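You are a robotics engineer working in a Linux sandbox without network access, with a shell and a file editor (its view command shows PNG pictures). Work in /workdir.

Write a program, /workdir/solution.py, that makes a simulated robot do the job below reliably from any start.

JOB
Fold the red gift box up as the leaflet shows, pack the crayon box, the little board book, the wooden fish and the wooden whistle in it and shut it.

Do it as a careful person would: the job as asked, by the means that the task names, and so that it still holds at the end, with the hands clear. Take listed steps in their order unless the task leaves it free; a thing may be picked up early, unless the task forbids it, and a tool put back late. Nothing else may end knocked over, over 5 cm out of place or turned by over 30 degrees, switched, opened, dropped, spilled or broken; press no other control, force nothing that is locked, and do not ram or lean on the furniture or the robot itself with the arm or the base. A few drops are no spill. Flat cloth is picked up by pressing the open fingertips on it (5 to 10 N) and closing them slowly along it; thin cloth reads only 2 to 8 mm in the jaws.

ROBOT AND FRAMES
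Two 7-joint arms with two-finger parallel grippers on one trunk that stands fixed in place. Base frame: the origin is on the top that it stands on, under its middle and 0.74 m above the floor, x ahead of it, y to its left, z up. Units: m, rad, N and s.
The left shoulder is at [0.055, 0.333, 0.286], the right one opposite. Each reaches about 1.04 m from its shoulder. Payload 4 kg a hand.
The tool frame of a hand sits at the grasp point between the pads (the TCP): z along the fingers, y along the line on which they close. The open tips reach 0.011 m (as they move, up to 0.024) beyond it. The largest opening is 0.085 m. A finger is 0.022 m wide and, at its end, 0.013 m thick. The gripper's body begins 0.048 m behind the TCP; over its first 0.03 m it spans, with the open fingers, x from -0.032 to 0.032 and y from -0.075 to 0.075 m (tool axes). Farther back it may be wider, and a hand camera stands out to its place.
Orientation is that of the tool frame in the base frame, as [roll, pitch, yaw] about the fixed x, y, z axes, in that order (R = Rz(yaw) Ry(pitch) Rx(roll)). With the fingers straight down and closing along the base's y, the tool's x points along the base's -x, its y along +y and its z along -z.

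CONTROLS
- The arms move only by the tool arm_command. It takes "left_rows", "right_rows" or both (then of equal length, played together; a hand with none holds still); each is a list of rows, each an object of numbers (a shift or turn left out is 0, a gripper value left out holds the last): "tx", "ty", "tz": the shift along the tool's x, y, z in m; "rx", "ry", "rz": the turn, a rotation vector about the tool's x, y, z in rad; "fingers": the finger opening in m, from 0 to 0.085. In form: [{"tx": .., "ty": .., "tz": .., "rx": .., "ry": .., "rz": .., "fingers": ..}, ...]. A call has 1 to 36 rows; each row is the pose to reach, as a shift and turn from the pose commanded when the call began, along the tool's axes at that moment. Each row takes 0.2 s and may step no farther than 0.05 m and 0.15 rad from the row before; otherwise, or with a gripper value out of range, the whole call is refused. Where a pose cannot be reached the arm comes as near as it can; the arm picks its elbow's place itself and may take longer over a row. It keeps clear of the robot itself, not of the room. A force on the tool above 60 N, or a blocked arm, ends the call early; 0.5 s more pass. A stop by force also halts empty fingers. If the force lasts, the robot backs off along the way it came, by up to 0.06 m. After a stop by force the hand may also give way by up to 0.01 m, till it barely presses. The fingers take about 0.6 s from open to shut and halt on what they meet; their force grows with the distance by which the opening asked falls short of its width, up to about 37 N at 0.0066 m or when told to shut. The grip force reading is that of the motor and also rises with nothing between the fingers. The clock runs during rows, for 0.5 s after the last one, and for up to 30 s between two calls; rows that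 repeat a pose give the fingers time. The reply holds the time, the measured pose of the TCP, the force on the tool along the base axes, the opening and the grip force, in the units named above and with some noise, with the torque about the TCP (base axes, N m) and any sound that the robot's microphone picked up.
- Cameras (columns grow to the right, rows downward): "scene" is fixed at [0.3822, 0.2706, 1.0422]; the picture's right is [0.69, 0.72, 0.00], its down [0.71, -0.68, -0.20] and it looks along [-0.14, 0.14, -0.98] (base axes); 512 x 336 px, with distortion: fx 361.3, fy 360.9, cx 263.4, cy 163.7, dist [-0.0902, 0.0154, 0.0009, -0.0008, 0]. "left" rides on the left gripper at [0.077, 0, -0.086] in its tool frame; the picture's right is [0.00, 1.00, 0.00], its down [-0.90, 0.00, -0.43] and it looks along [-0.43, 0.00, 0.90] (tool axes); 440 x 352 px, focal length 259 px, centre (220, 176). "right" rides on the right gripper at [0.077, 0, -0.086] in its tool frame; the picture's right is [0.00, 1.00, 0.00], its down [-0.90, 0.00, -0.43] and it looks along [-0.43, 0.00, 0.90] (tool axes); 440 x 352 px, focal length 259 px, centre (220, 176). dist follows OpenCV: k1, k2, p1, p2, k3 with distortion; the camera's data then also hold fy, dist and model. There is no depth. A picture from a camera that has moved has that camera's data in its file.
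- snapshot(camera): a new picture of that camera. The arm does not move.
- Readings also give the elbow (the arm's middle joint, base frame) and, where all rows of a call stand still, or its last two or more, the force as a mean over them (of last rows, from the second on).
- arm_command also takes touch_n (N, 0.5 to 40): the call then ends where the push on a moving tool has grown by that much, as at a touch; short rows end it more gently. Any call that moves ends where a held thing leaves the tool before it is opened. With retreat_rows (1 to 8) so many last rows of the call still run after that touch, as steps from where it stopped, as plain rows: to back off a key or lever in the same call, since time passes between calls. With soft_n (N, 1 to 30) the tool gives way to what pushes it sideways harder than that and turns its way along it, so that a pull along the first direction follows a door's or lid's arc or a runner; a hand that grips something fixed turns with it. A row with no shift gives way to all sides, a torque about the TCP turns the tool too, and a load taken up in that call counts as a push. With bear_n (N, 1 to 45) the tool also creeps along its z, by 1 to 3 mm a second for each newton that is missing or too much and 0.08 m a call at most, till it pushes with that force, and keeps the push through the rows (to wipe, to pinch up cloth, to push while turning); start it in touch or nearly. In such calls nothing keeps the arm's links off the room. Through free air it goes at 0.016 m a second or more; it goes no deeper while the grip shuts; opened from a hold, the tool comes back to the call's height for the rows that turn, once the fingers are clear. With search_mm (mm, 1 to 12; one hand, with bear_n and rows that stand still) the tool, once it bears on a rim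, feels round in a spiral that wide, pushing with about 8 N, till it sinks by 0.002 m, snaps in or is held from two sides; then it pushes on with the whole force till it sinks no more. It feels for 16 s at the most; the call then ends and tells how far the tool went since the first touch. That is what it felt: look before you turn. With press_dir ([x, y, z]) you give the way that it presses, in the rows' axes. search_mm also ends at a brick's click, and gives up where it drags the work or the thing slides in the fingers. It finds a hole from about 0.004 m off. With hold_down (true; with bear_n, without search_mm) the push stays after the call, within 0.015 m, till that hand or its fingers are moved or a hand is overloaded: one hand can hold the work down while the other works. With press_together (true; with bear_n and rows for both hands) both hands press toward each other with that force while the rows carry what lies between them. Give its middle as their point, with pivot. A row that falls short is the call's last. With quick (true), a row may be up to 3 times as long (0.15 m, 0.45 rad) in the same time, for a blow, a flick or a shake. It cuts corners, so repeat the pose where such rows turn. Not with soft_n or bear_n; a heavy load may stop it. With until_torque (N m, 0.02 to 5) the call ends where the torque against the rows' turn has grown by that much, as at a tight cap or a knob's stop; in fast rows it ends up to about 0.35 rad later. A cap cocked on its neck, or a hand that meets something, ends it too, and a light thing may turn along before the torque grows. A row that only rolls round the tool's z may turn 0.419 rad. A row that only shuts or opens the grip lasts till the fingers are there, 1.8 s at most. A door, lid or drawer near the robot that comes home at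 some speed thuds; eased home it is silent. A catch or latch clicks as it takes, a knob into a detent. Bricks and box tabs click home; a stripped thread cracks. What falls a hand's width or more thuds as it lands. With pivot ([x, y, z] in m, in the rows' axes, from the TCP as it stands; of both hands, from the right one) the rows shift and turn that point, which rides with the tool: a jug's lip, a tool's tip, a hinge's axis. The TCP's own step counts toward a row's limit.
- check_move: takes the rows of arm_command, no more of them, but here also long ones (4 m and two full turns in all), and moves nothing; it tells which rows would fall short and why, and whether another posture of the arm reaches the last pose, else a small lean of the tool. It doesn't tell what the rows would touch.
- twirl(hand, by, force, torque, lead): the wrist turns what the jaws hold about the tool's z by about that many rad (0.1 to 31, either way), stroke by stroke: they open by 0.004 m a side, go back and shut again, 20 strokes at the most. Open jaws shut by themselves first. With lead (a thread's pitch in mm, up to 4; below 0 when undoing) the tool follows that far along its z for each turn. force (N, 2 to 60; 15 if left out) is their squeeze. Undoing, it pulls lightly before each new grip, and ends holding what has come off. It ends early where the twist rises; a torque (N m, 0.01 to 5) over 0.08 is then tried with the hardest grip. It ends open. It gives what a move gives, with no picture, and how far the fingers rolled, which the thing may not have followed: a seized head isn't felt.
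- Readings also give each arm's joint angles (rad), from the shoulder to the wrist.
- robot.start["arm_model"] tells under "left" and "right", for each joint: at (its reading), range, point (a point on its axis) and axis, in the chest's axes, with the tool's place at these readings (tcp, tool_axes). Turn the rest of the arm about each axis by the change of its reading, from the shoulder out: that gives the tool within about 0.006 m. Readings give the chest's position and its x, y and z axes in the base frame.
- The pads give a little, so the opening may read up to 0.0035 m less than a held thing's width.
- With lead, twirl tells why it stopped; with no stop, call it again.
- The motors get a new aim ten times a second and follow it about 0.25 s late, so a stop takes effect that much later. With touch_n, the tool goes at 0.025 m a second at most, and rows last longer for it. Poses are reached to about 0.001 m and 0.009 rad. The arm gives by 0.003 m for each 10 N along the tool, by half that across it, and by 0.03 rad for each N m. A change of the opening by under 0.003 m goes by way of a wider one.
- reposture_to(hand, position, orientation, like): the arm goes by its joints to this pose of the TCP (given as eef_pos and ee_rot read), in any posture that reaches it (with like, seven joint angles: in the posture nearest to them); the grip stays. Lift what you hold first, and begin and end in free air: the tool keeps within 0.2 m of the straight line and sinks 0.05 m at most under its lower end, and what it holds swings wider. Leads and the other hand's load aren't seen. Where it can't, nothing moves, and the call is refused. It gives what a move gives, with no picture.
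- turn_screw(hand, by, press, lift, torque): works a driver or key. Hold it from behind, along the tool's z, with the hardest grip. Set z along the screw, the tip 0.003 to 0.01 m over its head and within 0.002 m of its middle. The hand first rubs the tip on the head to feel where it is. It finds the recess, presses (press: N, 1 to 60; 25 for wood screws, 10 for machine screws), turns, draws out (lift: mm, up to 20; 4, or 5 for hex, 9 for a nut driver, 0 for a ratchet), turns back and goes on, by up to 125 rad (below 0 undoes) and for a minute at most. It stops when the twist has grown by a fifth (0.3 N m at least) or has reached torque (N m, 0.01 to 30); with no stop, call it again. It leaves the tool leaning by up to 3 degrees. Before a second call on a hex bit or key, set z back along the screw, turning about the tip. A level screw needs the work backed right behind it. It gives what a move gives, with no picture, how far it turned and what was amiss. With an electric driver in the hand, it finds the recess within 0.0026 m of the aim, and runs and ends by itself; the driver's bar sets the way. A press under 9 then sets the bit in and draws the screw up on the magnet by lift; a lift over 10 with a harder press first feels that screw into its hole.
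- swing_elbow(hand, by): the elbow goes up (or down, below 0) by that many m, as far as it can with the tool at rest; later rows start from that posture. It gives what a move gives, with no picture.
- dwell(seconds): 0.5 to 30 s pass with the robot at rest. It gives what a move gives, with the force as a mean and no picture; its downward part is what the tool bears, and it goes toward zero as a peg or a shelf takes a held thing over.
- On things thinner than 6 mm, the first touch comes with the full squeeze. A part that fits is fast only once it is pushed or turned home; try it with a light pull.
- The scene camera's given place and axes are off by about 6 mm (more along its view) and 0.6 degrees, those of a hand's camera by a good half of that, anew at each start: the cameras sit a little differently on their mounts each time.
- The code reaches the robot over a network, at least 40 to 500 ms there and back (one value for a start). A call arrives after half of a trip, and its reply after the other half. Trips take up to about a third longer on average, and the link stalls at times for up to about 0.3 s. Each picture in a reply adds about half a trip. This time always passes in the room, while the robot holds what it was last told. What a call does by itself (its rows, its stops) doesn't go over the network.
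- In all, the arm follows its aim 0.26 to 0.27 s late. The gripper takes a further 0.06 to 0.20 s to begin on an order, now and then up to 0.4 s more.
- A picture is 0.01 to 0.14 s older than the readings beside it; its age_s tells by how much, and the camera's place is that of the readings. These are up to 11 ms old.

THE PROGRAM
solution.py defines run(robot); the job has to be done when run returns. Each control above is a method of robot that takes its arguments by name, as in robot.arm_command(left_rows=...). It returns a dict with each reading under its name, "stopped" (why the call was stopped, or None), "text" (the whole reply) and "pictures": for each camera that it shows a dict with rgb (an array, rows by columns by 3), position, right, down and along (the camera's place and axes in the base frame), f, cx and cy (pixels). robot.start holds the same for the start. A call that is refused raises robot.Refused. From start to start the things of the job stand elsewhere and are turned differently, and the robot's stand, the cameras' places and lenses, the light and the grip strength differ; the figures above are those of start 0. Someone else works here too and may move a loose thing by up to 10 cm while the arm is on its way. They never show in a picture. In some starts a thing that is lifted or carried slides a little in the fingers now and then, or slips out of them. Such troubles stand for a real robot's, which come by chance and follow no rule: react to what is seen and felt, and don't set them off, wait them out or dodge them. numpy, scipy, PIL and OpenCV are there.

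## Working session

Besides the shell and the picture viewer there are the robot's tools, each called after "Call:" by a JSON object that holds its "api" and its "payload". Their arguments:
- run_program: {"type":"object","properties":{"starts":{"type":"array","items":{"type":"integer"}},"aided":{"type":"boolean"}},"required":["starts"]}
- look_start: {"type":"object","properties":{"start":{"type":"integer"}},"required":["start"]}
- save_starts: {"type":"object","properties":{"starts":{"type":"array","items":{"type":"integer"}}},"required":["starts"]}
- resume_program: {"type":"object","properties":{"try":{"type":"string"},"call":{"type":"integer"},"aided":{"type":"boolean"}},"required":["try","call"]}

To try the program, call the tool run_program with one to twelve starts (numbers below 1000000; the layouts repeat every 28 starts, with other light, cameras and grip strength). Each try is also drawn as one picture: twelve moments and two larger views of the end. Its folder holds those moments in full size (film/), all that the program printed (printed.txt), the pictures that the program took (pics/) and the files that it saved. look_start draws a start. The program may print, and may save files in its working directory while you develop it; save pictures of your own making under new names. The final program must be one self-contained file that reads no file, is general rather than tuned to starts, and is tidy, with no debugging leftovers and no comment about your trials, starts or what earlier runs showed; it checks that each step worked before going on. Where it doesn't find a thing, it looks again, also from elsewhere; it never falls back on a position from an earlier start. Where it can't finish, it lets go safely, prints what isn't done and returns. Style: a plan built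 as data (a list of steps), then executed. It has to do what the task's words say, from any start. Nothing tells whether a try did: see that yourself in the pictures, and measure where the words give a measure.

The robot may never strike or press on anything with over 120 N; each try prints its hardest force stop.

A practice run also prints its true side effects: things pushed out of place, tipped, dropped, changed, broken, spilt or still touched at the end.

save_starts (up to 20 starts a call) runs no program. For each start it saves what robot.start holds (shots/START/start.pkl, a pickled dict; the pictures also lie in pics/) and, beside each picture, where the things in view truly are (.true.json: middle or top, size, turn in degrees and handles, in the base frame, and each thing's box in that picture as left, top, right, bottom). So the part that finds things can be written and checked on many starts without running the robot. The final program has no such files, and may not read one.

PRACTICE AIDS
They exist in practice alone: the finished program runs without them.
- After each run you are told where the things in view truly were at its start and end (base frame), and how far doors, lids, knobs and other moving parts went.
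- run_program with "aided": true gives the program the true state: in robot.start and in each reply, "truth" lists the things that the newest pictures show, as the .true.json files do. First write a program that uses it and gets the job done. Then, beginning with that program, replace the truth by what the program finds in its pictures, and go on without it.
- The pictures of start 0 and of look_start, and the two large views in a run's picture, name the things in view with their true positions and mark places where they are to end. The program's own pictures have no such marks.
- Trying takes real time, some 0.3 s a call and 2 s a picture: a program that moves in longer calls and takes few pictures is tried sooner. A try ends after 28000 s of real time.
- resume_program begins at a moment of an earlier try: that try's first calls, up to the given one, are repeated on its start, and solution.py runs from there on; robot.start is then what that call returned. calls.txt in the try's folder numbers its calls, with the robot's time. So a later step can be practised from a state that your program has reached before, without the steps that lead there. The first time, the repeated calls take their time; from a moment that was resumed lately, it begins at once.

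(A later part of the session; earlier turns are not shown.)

View /workdir/runs/079_start82/film.png

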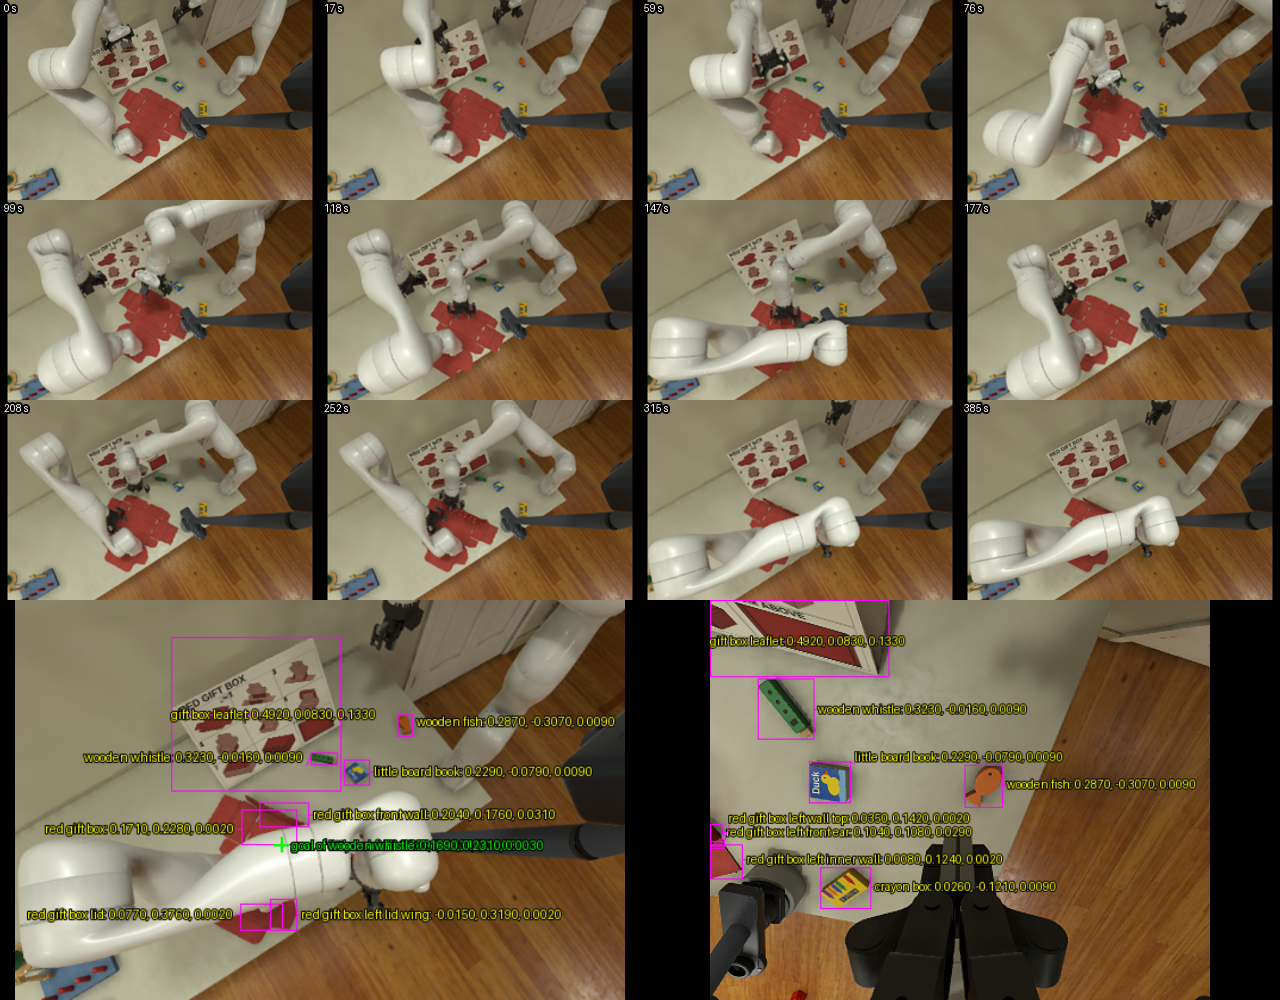

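```bash
cd /workdir && ls && wc -l parts/*.py
```

```text
__pycache__
aid.py
build.py
card.py
core.py
dev.py
dev_all.py
dev_tuck.py
ed.py
gift.py
harness.py
kin.py
kinmock.py
lg
mock.py
mont.py
offline.py
parts
parts_062
parts_063
parts_066
parts_079
pics
runs
shots
sm
solution.py
solution_066.py
start0
strokes.py
t1.py
t10.py
t11.py
t12.py
t2.py
t3.py
t4.py
t5.py
t6.py
t7.py
t8.py
t9.py
util.py
v
vt.py
   172 parts/1_geometry.py
    96 parts/2_card.py
    89 parts/3_arm.py
   188 parts/4_body.py
   178 parts/5_sight.py
    86 parts/6_room.py
   292 parts/7_strokes.py
   252 parts/8_planner.py
   541 parts/9a_job.py
    50 parts/9b_plan.py
  1944 total
```

```bash
cd /workdir && cat parts/7_strokes.py parts/4_body.py
```

```text
# ------------------------------------------------------------------------------------------------ strokes
# A stroke is a list of moves of the working hand, in the box's frame. Creases spring back, so each is bent well past
# its place and held there. A way of doing a fold offers several holds for the other hand and several variants of
# each stroke; which of them suit the arms depends on where the box lies.
Move = namedtuple("Move", "verb way amount")
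Method = namedtuple("Method", "holds strokes")
NIP = Move("nip", [], None)
HOLD = Move("hold", [], None)
LID_HINGE, LID_LENGTH = vec(0, 0.062, 0.0605), 0.114


def go(way, step=0.045):
    return Move("go", way, step)


def stay(seconds):
    return Move("stay", [], seconds)


def poses_of(stroke):
    return [pose for move in stroke for pose in move.way]


def includes(stroke, move):
    return any(own is move for own in stroke)


def blend(x, xs, *tables):
    return [np.interp(x, xs, table) for table in tables]


def pinch_hold(u, camera, lean=0, down=0.0, height=0.034):
    """The front wall in the jaws. Unless told otherwise, the fingertips stay above the packed toys."""
    pose = opened(tips(vec(u, -0.059, height), tool(camera * X, np.sign(u) * X, lean)), 0.034)
    return Move("pinch", [drawn_back(pose, 0.11), pose], down)


def pinch_holds(side, spots, **more):
    return [pinch_hold(-side * u, camera, lean, **more) for camera in SIDES for u, lean in spots]


def press_hold(point, camera_side, toward, lean, newtons):
    """The open fingertips pressed on flat card."""
    pose = tips(point + (THICK + 0.011 * sin(lean)) * Z, tool(camera_side, toward, lean), 0.06)
    return Move("press", [raised(pose, 0.12), pose], newtons)


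def beside(crease, out, camera, far, high, lean=0.0):
    """The shut fingertips' inner edge so far out from a crease and so high."""
    return tips(crease + far * out + high * Z, tool(camera * out, out, lean), edge=-camera)


def behind(hinge, out, fold, radius, angle, R, half_width=0.00625):
    """The shut fingertips on the back of a panel that has turned by an angle from one direction toward another."""
    push = fold * cos(angle) - out * sin(angle)
    standoff = 0.0015 + abs(0.011 * R[:, 0] @ push) + abs(half_width * R[:, 1] @ push)
    return tips(hinge + radius * (out * cos(angle) + fold * sin(angle)) - standoff * push, R)


def liftings(crease, out, camera, length, preload):
    """Two ways to raise a flat flap to 60 degrees: from underneath where it overhangs the table, or by pressing on its edge."""
    def at(far, high, lean=30):
        return beside(crease, out, camera, far, high, lean)

    under, pressed, clear = length - 0.012, length - preload, length + 0.012
    arc = [at((pressed - a * 4e-5) * cos(a), pressed * sin(a), np.interp(a, [0, 40, 70], [0, 8, 30])) for a in range(5, 61, 5)]
    return [[go([at(clear, 0.11), at(clear, 0.02)]), Move("dip", [at(clear, -0.026), at(under, -0.024)], None),
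             go([at(under * cos(a), under * sin(a)) for a in range(0, 61, 10)], 0.02)],
            [go([at(clear, 0.09, 0), at(clear, 0.03, 0)]), Move("lower", [at(clear, 0.0015, 0)], None),
             Move("prise", [at(clear, -0.0005, 0), at(pressed, -0.0005, 0), *arc], 6.5)]]


def bent_over(crease, out, radius, angle, lean, camera=1):
    return beside(crease, out, camera, radius * cos(angle) + 0.0015 * sin(angle), radius * sin(angle) + 0.0015 * (1 - cos(angle)), lean)


def front_wall(u):
    """Lift the edge by pressing on it till it stays off the table, do so again from lower down, and push the wall far over."""
    crease = vec(u, -0.059, 0)

    def stroke(camera, lean):
        def way(*spots):
            return [beside(crease, -Y, camera, *spot) for spot in spots]

        def lift(*angles):
            return way((0.068, -0.001), *[(0.0475 * cos(a), 0.061 * sin(a) - 0.001) for a in angles])

        over = [bent_over(crease, -Y, 0.047, a, np.interp(a, [90, 150], [8, lean]), camera) for a in range(90, 151, 10)]
        return [go(way((0.068, 0.09), (0.068, 0.03))), Move("lower", way((0.068, 0.0015)), None),
                go(lift(0, 5, 10, 20, 27) + way((0.064, 0.026), (0.068, 0.015)), 0.004),
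                go(lift(0, 5, 10, 20, 35) + way((0.03, 0.038), (0.015, 0.043), (0.0015, 0.047, 8)), 0.004),
                go(over[1:]), stay(25), go(over[::-1] + way((0.02, 0.05), (0.02, 0.11)))]

    holds = [press_hold(vec(u, 0.035 + 0.035 * abs(cos(a)), 0), camera * heading(a), heading(a), lean, 38)
             for a in range(0, 181, 30) for camera in SIDES for lean in (0, 15, 30)]
    return Method(holds, [[stroke(1, 20), stroke(1, 32), stroke(-1, 32)]])


def back_wall(side):
    """Lift the lid by the edge of its tuck flap, slide down its back and push the wall far over."""
    crease, middle = vec(side * 0.05, 0.059, 0), vec(0, 0.059, 0)
    lift = [beside(crease, Y, 1, 0.2 * cos(a), 0.2 * sin(a), np.interp(a, [70, 120], [32, 10])) for a in range(70, 121, 10)]
    over = [bent_over(middle, Y, r, a, 10) for r, a in ((0.1, 116), (0.048, 116), (0.048, 126), (0.048, 140), (0.048, 154))]
    away = [beside(middle, Y, 1, far, high, 25) for far, high in ((0.03, 0.05), (0.08, 0.08), (0.1, 0.15))]
    strokes = [[*lifting, go(lift + over), stay(30), go(over[:0:-1] + away)] for lifting in liftings(crease, Y, 1, 0.2263, 0.0035)]
    holds = [press_hold(vec(side * 0.185, 0, 0), camera * side * X, side * X, lean, 30) for camera, lean in ((1, 15), (-1, 28))]
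    return Method(holds, [strokes])


def ears(side):
    """Push the back ear and the front ear of one side round toward each other."""
    def sideways(angle):
        return heading(angle) * vec(side, 1, 1)

    def back(a):
        camera, lean, toward = blend(a, [-25, 0, 30, 60, 90, 120, 155], [-25, -30, -40, -60, -80, -90, -90],
                                     [40, 35, 30, 24, 19, 19, 22], [-25, -35, -55, -80, -90, -90, -90])
        R = tool(sideways(camera), sideways(toward), lean)
        return behind(vec(side * 0.095, 0.059, 0.03), side * X, -Y, np.interp(a, [0, 60], [0.049, 0.04]), a, R)

    def front(a):
        return behind(vec(side * 0.095, -0.059, 0.042), side * X, Y, 0.036, a, tool(-Y), 0.014)

    def stroke(way):
        start, end = shifted(way[0], vec(side * 0.03, 0, 0.01)), shifted(way[7], vec(side * 0.03, 0, 0.02))
        return [go([raised(start, 0.05), start] + way), stay(10), go(way[:6:-1] + [end, raised(end, 0.04)])]

    return Method(pinch_holds(side, [(0.06, 0), (0.06, 10)], height=0.024),
                  [[stroke([back(a) for a in np.linspace(-38, 155, 13)])], [stroke([front(a) for a in np.linspace(-35, 155, 13)])]])


def side_wall(side, first):
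    """Lift the side flap, push its inner wall over the ears, roll it down in the jaws, and slide or press its tabs home.

    Till the first of these walls holds it, the back wall sags under the lid's weight, and is pushed upright beforehand.
    """
    crease, out = vec(side * 0.0982, 0, 0), side * X

    def jaws(*spans):
        return [tips(vec(side * (inner + outer) / 2, -0.015, z), tool(-Y), outer - inner) for inner, outer, z in spans]

    def stroke(camera, lifting):
        way = [beside(crease, out, camera, 0.102 * cos(a), 0.102 * sin(a), 30) for a in (70, 80)]
        way += [behind(vec(side * 0.095, 0, 0.06), out, Z, 0.042, a, tool(camera * out, out, np.interp(a, [90, 150], [22, 0])))
                for a in range(95, 171, 15)]
        return [*lifting, go(way, 0.02),
                go(jaws(*[(0.06, outer, 0.076) for outer in (0.06, 0.077, 0.094, 0.111, 0.128)], (0.06, 0.128, 0.056)), 0.008),
                go(jaws((0.06, 0.114, 0.055), (0.06, 0.1005, 0.054), (0.058, 0.1005, 0.046), (0.06, 0.1005, 0.034), (0.064, 0.1005, 0.022), (0.07, 0.1005, 0.014),
                        (0.077, 0.1, 0.012), (0.084, 0.1, 0.012)), 0.004),
                go(jaws((0.0945, 0.0955, 0.012))), stay(3), go(jaws((0.0915, 0.0985, 0.012))),
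                Move("click", jaws((0.0915, 0.0985, 0.002), (0.087, 0.103, 0.012), (0.0945, 0.0955, 0.016), (0.0945, 0.0955, 0.002)), 0.003),
                go(jaws((0.08, 0.11, 0.012))), go(jaws((0.08, 0.11, 0.085))),
                Move("click", jaws(*[(0.09, 0.09, z) for z in (0.085, 0.066, 0.06, 0.057, 0.054)]), 0.003), go(jaws((0.08, 0.11, 0.1)))]

    def righting(camera):
        way = [tips(vec(side * 0.125, v, z), tool(camera * out, out, 8)) for v, z in ((0.14, 0.24), (0.14, 0.135), (0.1, 0.135), (0.062, 0.135))]
        return [go(way[:3]), go(way[3:], 0.008), stay(1), go([way[2]], 0.004), go([shifted(way[2], 0.06 * out)])]

    rolls = [stroke(camera, lifting) for camera in SIDES for lifting in liftings(crease, out, camera, 0.1231, 0.0045)]
    return Method(pinch_holds(side, [(0.06, 0), (0.06, 10)], down=0.002, height=0.024), [[righting(camera) for camera in SIDES]] * first + [rolls])


def twisting(way, keep):
    """Nip a flap from above, turn it along a way and let go part of the way back."""
    start, end = opened(way[0], 0.04), opened(way[keep], 0.04)
    return [go([drawn_back(start, 0.06), start]), NIP, go(way), go(way[:keep - 1:-1]), go([end]), go([drawn_back(end, 0.05)])]


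def wing(side):
    """Break the wing's crease by a twist, then squeeze the wing flat on the lid with the jaws from the side."""
    def twist(pitch):
        hinge, turns = vec(side * 0.087, 0.06, 0.136), turn(Z, -side * np.linspace(0, 100, 11))
        return [tips(hinge + T @ vec(side * 0.031, 0, 0), T @ tool(side * X, side * X, pitch)) for T in turns]

    def jaws(*spots):
        R = tool(-side * X, side * X, 45)
        return [tips(vec(side * (0.087 + out), 0.062 + front + opening / 2, z), R, opening, 1) for out, front, z, opening in spots]

    inward = jaws((0.07, -0.018, 0.15, 0.045), (0.05, -0.018, 0.112, 0.045), (0.028, -0.024, 0.112, 0.045), (0.012, -0.033, 0.112, 0.045),
                  (-0.006, -0.034, 0.112, 0.045), (-0.018, -0.027, 0.112, 0.033), (-0.024, -0.016, 0.112, 0.019),
                  (-0.024, -0.009, 0.112, 0.0115))
    outward = jaws((-0.02, -0.062, 0.112, 0.075), (0.05, -0.062, 0.16, 0.075))
    squeezes = [[go(flip(inward), 0.008), stay(8), go(flip(outward))] for flip in (list, spun)]
    return Method(pinch_holds(side, [(0.025, 10), (0.025, 20), (0.04, 10)], down=0.0015),
                  [[twisting(twist(15), 7), twisting(spun(twist(30)), 7)], squeezes])


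def on_lid(u, lid, radius):
    """A point on the outer face of the lid when it has swung forward by an angle."""
    return vec(u, np.interp(lid, [0, 30], [0.063, 0.0585]), LID_HINGE[2]) + turn(X, lid) @ vec(0, 0.0015, radius)


def on_tuck(u, lid, tuck, depth):
    return on_lid(u, lid, LID_LENGTH) - turn(X, lid) @ vec(0, 0.0015, 0) + turn(X, lid + tuck) @ vec(0, 0.0015, depth)


def spanning(camera, rear, front, opening):
    """Open jaws with one fingertip at each point."""
    lean = np.degrees(np.arctan2(rear[2] - front[2], rear[1] - front[1]))
    return tips((rear + front) / 2, tool(camera * X, -Y, lean), opening)


def astride(u, camera, lid, tuck, depth, opening):
    """Open jaws over the ridge between the lid and its tuck flap: one fingertip on each."""
    front, foot, up = on_tuck(u, lid, tuck, depth), on_lid(u, lid, 0), turn(X, lid) @ Z
    radius = (front - foot) @ up
    radius -= np.sqrt(max(opening ** 2 - norm(front - foot - radius * up) ** 2, 0))
    return spanning(camera, foot + radius * up, front, opening)


def tuck_flap(side):
    """Break the tuck flap's crease by a twist, then press the flap down with the shut fingertips, following the lid as it gives."""
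    def twist(camera, lean):
        turns = [(turn(X, 2 - 13 * t), turn(X, 2 + 65 * t)) for t in np.linspace(0, 1, 9)]
        return [tips(LID_HINGE + side * 0.035 * X + LID_LENGTH * lid @ Z + 0.018 * tuck @ Z, tuck @ tool(camera * X, X, side * lean))
                for lid, tuck in turns]

    def bend(camera):
        way = [behind(LID_HINGE + side * 0.03 * X + LID_LENGTH * turn(X, lid) @ Z, Z, -Y, 0.035, lid + tuck, tool(camera * X))
               for lid, tuck in ((-12, 25), (-6, 30), (1, 42), (4, 52), (4, 62), (3, 75), (2, 90), (1, 105), (0, 121))]
        return [go([raised(way[0], 0.04)] + way, 0.008), stay(5), go([way[-2], raised(way[-2], 0.02), raised(way[-2], 0.07)], 0.01)]

    return Method(pinch_holds(side, [(0.06, 0), (0.06, 10)], down=0.0015),
                  [[twisting(twist(camera, lean), 5) for camera in SIDES for lean in (0, 25)], [bend(camera) for camera in SIDES]])


def lid():
    """Swing the lid down with its tuck flap kept bent, so that it enters the box, while the other hand backs the box."""
    def stroke(camera):
        take = [tips(on_tuck(0, -6, tuck, 0.034) + 0.018 * Y, tool(camera * X), 0.036) for tuck in (60, 80, 95)]
        take += [astride(0, camera, angle, 112, 0.0345, 0.036) for angle in (-4, 0, 12, 24)]
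        swing = [astride(0, camera, *spot) for spot in ((30, 112, 0.036, 0.042), (42, 113, 0.035, 0.05), (52, 114, 0.034, 0.05),
                                                        (60, 114, 0.033, 0.05), (66, 113, 0.032, 0.05), (72, 110, 0.03, 0.05))]
        shut = [spanning(camera, on_lid(0, angle, 0.064), on_lid(0, angle, 0.064) - opening * turn(X, dip) @ Y, opening)
                for angle, opening, dip in ((73, 0.062, 5), (74, 0.075, 0), (80, 0.075, 0), (85, 0.075, 0), (90, 0.075, 0), (93, 0.075, 0))]
        return [go([raised(take[0], 0.04)] + take, 0.008), HOLD, go(swing, 0.008), go(shut[:1], 0.008), go(shut[1:2], 0.008),
                go(shut[2:], 0.005), stay(10), Move("seat", [], 8), go([raised(shut[-1], 0.01)], 0.005), go([raised(shut[-1])])]

    stop = tips(vec(0, 0.061, 0.045), tool(Y, Y, 40), 0.06, -1)
    return Method([Move("stop", [shifted(stop, vec(0, 0.06, 0.02)), stop], None)], [[stroke(camera) for camera in SIDES]])


Slot = namedtuple("Slot", "u v yaws lean")
SLOTS = {"crayon box": Slot(-0.052, 0.006, [-90], 15), "board book": Slot(0.005, 0.02, [-90], 15),
         "wooden fish": Slot(0.057, 0.022, [-90], 15), "wooden whistle": Slot(0.027, -0.03, [0, 180], 0)}
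TOY_BOUNDS = vec(-0.0755, -0.0425), vec(0.0755, 0.0555)  # within these the toys leave room for the fingers and the flaps
Grasp = namedtuple("Grasp", "name turn")


def grasps(name):
    square = np.ptp(TOYS[name].outline[:, 0]) < TOYS[name].width + 0.005
    return [Grasp(name, angle) for angle in range(0, 360, 90 if square else 180)]


def grasp_way(grasp):
    """From above to the grip on a toy, in the toy's frame."""
    width, R = TOYS[grasp.name].width, turn(Z, grasp.turn) @ tool(X, X, SLOTS[grasp.name].lean)
    pose = opened(tips(0.01 * Z, R, width), min(width + 0.024, OPEN))
    return [drawn_back(pose, 0.1), pose]


def slot_ways(grasp):
    """The ways from above the box to where a toy is let go: there the opening fingers just clear the packed toys."""
    slot, outline, ways = SLOTS[grasp.name], TOYS[grasp.name].outline, []
    for yaw in slot.yaws:
        middle = turn(Z, yaw - grasp.turn) @ (outline.min(0) + outline.max(0)) / 2
        pose = Place(slot.u - middle[0], slot.v - middle[1], yaw - grasp.turn).pose(grasp_way(grasp)[1])
        ways.append([raised(pose, 0.094), raised(pose, THICK + 0.008 + 0.011 * sin(slot.lean))])
    return ways


def slot_shifts(name, packed):
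    """Where a toy may go, as shifts from its slot: on the floor if the packed toys leave it room, and on top of them."""
    slot = SLOTS[name]
    middle, half = vec(slot.u, slot.v), np.abs(turn(Z, slot.yaws[0]) @ np.ptp(TOYS[name].outline, axis=0))[:2] / 2
    shifts = grid((-0.012, -0.012), (0.0125, 0.0125), 0.001).reshape(-1, 3)
    spots = middle + shifts[:, :2]
    taken = np.concatenate([[X], *(toy_points(*toy) for toy in packed.items())])[:, :2]
    room = norm(np.maximum(np.abs(taken - spots[:, None]) - half, 0)).min(1)
    room[((spots - half < TOY_BOUNDS[0]) | (spots + half > TOY_BOUNDS[1])).any(1)] = -1
    best = np.argmax(np.minimum(room, 0.005) - 0.15 * norm(shifts))
    on_top = vec(-0.036 - slot.u, np.clip(slot.v, -0.012, 0.006) - slot.v, TOY_HEIGHT - 0.007)
    return [shifts[best]] * int(room[best] > 0.001) + [on_top] if packed else [-0.006 * Z]


def on_toy(name, toward, camera, lean, outward):
    """From above to the shut fingertips on a toy's top: in its middle, or out toward the side that the wrist leans to."""
    spot = outward * np.maximum(TOYS[name].outline.max(0) - 0.012, 0) * toward
    pose = tips(spot + TOY_HEIGHT * Z, tool(camera * toward, toward, lean), edge=camera)
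    return [drawn_back(pose, 0.08), pose]


# ------------------------------------------------------------------------------------------------ moving
STIFFNESS = 2500.0  # N for each m that the fingertips are pushed aside


class Body:
    """The two hands, moved along ways of poses in the base frame."""

    def __init__(self, robot):
        self.robot, self.last = robot, robot.start
        self.arm = {hand: Arm(robot.start, hand) for hand in HANDS}
        self.aim = {hand: self.pose(hand) for hand in HANDS}
        self.dice = np.random.default_rng(0)
        self.clicked = False

    def call(self, name, **arguments):
        try:
            reply = getattr(self.robot, name)(**arguments)
        except self.robot.Refused as refusal:
            raise Failed(f"{name} was refused: {refusal}")
        if "left_eef_pos" in reply:
            self.last = reply
        self.clicked |= "click" in reply["text"]
        return reply

    def pose(self, hand):
        R = Rotation.from_euler("xyz", self.last[hand + "_ee_rot"]).as_matrix()
        return Pose(vec(*self.last[hand + "_eef_pos"]), R, min(max(self.opening(hand), 0.0), OPEN))

    def force(self, hand):
        return vec(*self.last[hand + "_contact_force"])

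    def opening(self, hand):
        return self.last[hand + "_opening"]

    def balls(self, hand):
        return self.arm[hand].balls(*self.pose(hand)[:2], vec(*self.last[hand + "_elbow"]))

    def miss(self, hand, pose):
        now = self.pose(hand)
        return max(norm(now.p - pose.p), 0.1 * norm(rotvec(now.R.T @ pose.R)))

    def wait(self, seconds):
        self.call("dwell", seconds=float(seconds))

    def picture(self, hand):
        return self.call("snapshot", camera=hand)["pictures"][hand]

    def play(self, hand, poses, **options):
        """One call with a row for each pose. Gives why it was stopped, or None."""
        p, R, _ = self.aim[hand]
        names = ("tx", "ty", "tz", "rx", "ry", "rz", "fingers")
        rows = [dict(zip(names, map(float, [*(R.T @ (q - p)), *rotvec(R.T @ Q), opening]))) for q, Q, opening in poses]
        stopped = self.call("arm_command", **{hand + "_rows": rows}, **options)["stopped"]
        giving_way = norm(self.force(hand)) > 2.5 and self.miss(hand, poses[-1]) < 0.02 and not stopped and not options
        self.aim[hand] = poses[-1] if giving_way else opened(self.pose(hand), poses[-1].opening)
        return stopped

    def move(self, hand, way, step=0.045, carrying=False):
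        """Follow a way. The fingers leaving the card also stops a call; unless something is carried, go on then."""
        todo = densify([self.aim[hand], *way], step)
        for _ in range(30):
            todo = densify([self.aim[hand], todo[0]]) + todo[1:]
            part, todo = todo[:36], todo[36:]
            stopped = self.play(hand, part)
            if stopped and (carrying or "left the tool" not in stopped):
                raise Failed(f"the {hand} hand was stopped: {stopped}")
            if "out of reach" in self.last["text"] and self.miss(hand, part[-1]) > 0.003:
                raise Blocked(f"the {hand} hand fell short of its way")
            if stopped:
                todo = part[int(np.argmin([self.miss(hand, pose) for pose in part])):] + todo
            if not todo:
                return
        raise Failed(f"the {hand} hand kept being stopped")

    def grip(self, hand, opening):
        """Gives the opening at which the fingers came to rest."""
        self.play(hand, [opened(self.aim[hand], opening)])
        return self.opening(hand)

    def feel(self, hand, pose):
        """Go toward a pose until something is touched. Gives where that was, or None."""
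        touched = self.play(hand, densify([self.aim[hand], pose], 0.005)[:36], touch_n=4.0)
        return self.pose(hand) if touched else None

    def press(self, hand, pose, newtons):
        """Set the fingertips down at a pose and keep them pressed there, with no strain to the side."""
        self.move(hand, [shifted(pose, 0.004 * Z)])
        self.move(hand, [shifted(pose, -0.002 * Z)] * 2, step=0.004)
        sideways = 0 * Z
        for _ in range(3):
            self.play(hand, [shifted(self.aim[hand], sideways / STIFFNESS)] * 4, bear_n=newtons, hold_down=True,
                      press_dir=(pose.R.T @ -Z).tolist())
            sideways = self.force(hand) * (1, 1, 0)
            if norm(sideways) < 3:
                break
        if self.force(hand)[2] < 0.5 * newtons or self.miss(hand, pose) > 0.008:
            raise Failed("the holding hand did not come to bear on the card")

    def push(self, hand, start, end, newtons):
        """Push from one pose to another, and up to 3 mm beyond it till the push is so hard. Gives the shift beyond it."""
        toward, beyond = unit(end.p - start.p), 0.0
        self.move(hand, [start, end, end, end], 0.004)
        for _ in range(3):
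            lack = newtons + self.force(hand) @ toward
            if lack < 1 or beyond >= 0.003:
                break
            beyond = min(beyond + lack / STIFFNESS, 0.003)
            self.move(hand, [shifted(end, beyond * toward)] * 3)
        return beyond * toward

    def drag(self, hand, pose, by, newtons):
        """Feel down onto a thing at about a pose, press on it, draw the fingertips along and lift them."""
        self.move(hand, [raised(pose, 0.025)])
        touch = self.feel(hand, raised(pose, -0.006))
        if touch is None:
            raise Failed("there was nothing under the fingertips")
        touch = opened(touch, pose.opening)
        down = raised(touch, -newtons / STIFFNESS)
        down = shifted(down, self.push(hand, touch, down, newtons))
        self.move(hand, [shifted(down, by)], 0.005)
        self.move(hand, [drawn_back(shifted(down, by), 0.08)])

    def route(self, hand, goal, room, carrying):
        """The best of many ways through the air to a pose, or None where all of them touch something."""
        arm, standing = self.arm[hand], self.balls(other(hand))
        ends = np.array([arm.chart(self.aim[hand]), arm.chart(goal)])
        best = np.inf, None, False
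        centre, t = ends, np.linspace(0, 1, 12, endpoint=False)[:, None]
        for spread in (0.15, 0.6, 1.2, 0.4, 0.2):
            chance = self.dice.random((80, 2, 4))
            vias = centre + spread * self.dice.normal(size=(80, 2, 6)) * (0.15, 0.15, 0.6, 0.07, 0.3, 0.06) * chance[:, :1, 3:]
            if centre is ends:
                vias[..., :2] *= 1 - min(spread, 1) * chance[..., :1]
                vias[..., 3] += np.minimum(1.3 * spread * chance[:, :1, 2], 1) * (0.21 - ends[:, 3])
                vias[..., 5] = np.maximum(ends[:, 5], 0.38 * chance[:, :1, 1])
                vias[0] = ends
            corners = np.concatenate([np.tile(ends[0], (80, 1, 1)), vias, np.tile(ends[1], (80, 1, 1))], 1)
            lines = corners[:, :-1, None] + np.diff(corners, axis=1)[:, :, None] * t
            P, R = arm.charted(np.concatenate([lines.reshape(80, -1, 6), corners[:, -1:]], 1))
            slack, balls = arm.along(P, R)
            free = np.minimum.reduce([gap(balls, standing) - 0.005, arm.from_trunk(balls), room.clearance(balls)])
            near_ends = [free[:, [k]] + 0.3 * norm(balls - balls[:, [k]]) for k in (0, -1)]
            tight = np.maximum(np.minimum(0.04, np.minimum(*near_ends)) - free, 0).max((1, 2))
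            strained = np.maximum(np.minimum(0.5, slack[:, [0, -1]].min()) - slack, 0).max(1)
            cost = norm(np.diff(balls[:, :, [0, 1, 12]], axis=1)).mean(-1).sum(1) + 25 * tight + strained
            if carrying:
                cost += 10 * np.maximum(0.07 - room.inside(P), 0).mean(1) + P[..., 2].max(1)
            safe = (free > np.minimum(free[:, [0, -1]].min(1, keepdims=True), 0.004) - 0.004).all((1, 2))
            safe &= slack.min(1) > min(0.05, slack[:, [0, -1]].min()) - 0.01
            safe &= (P[..., 2].min(1) > ends[:, 5].min() - 0.004) | (not carrying)
            k = np.argmin(cost + 10 * ~safe)
            if cost[k] + 10 * ~safe[k] < best[0]:
                best = cost[k] + 10 * ~safe[k], [Pose(p, Q, goal.opening) for p, Q in zip(P[k], R[k])], safe[k]
                chosen, easy = vias[k], safe[k] and tight[k] < 0.004 and strained[k] < 0.1 and not carrying
            if easy:
                break
            centre = chosen if spread != 0.15 and (best[2] or spread > 1) else ends
        return best[1] if best[2] else None

    def raise_elbow(self, hand):
        """The ways are planned with the elbow on top and the upper arm untwisted, but both stray as the arm moves."""
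        pose = self.pose(hand)
        joints, top, _ = self.arm[hand].posture(pose.p, pose.R)
        if norm(top - self.last[hand + "_elbow"]) > 0.055:
            self.call("swing_elbow", hand=hand, by=float(top[2] - self.last[hand + "_elbow"][2] + 0.02))
        if abs(self.last[hand + "_joint angles"][2]) > 1.7 and pose.p[2] > 0.27:
            with suppress(Failed):
                self.call("reposture_to", hand=hand, position=pose.p.tolist(), orientation=list(self.last[hand + "_ee_rot"]),
                          like=(joints * self.arm[hand].senses).tolist())
            self.aim[hand] = opened(self.pose(hand), self.aim[hand].opening)

    def travel(self, hand, goal, room, carrying=False):
        if gap(self.arm[hand].along(*arrays([goal]))[1], self.balls(other(hand))).min() < -0.01:
            raise Blocked(f"the other arm is in the {hand} hand's way")
        for _ in range(3):
            if self.miss(hand, goal) > 0.012:
                self.raise_elbow(hand)
                way = self.route(hand, goal, room, carrying)
                with suppress(Blocked):
                    if way:
                        self.move(hand, thinned(way, 0.025, 0.09)[1:], carrying=carrying)
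                        self.raise_elbow(hand)
        if self.miss(hand, goal) > 0.012:
            raise Blocked(f"no free way for the {hand} hand")
        if self.miss(hand, goal) > 0.003 or self.aim[hand].opening != goal.opening:
            self.move(hand, [goal], carrying=carrying)
```

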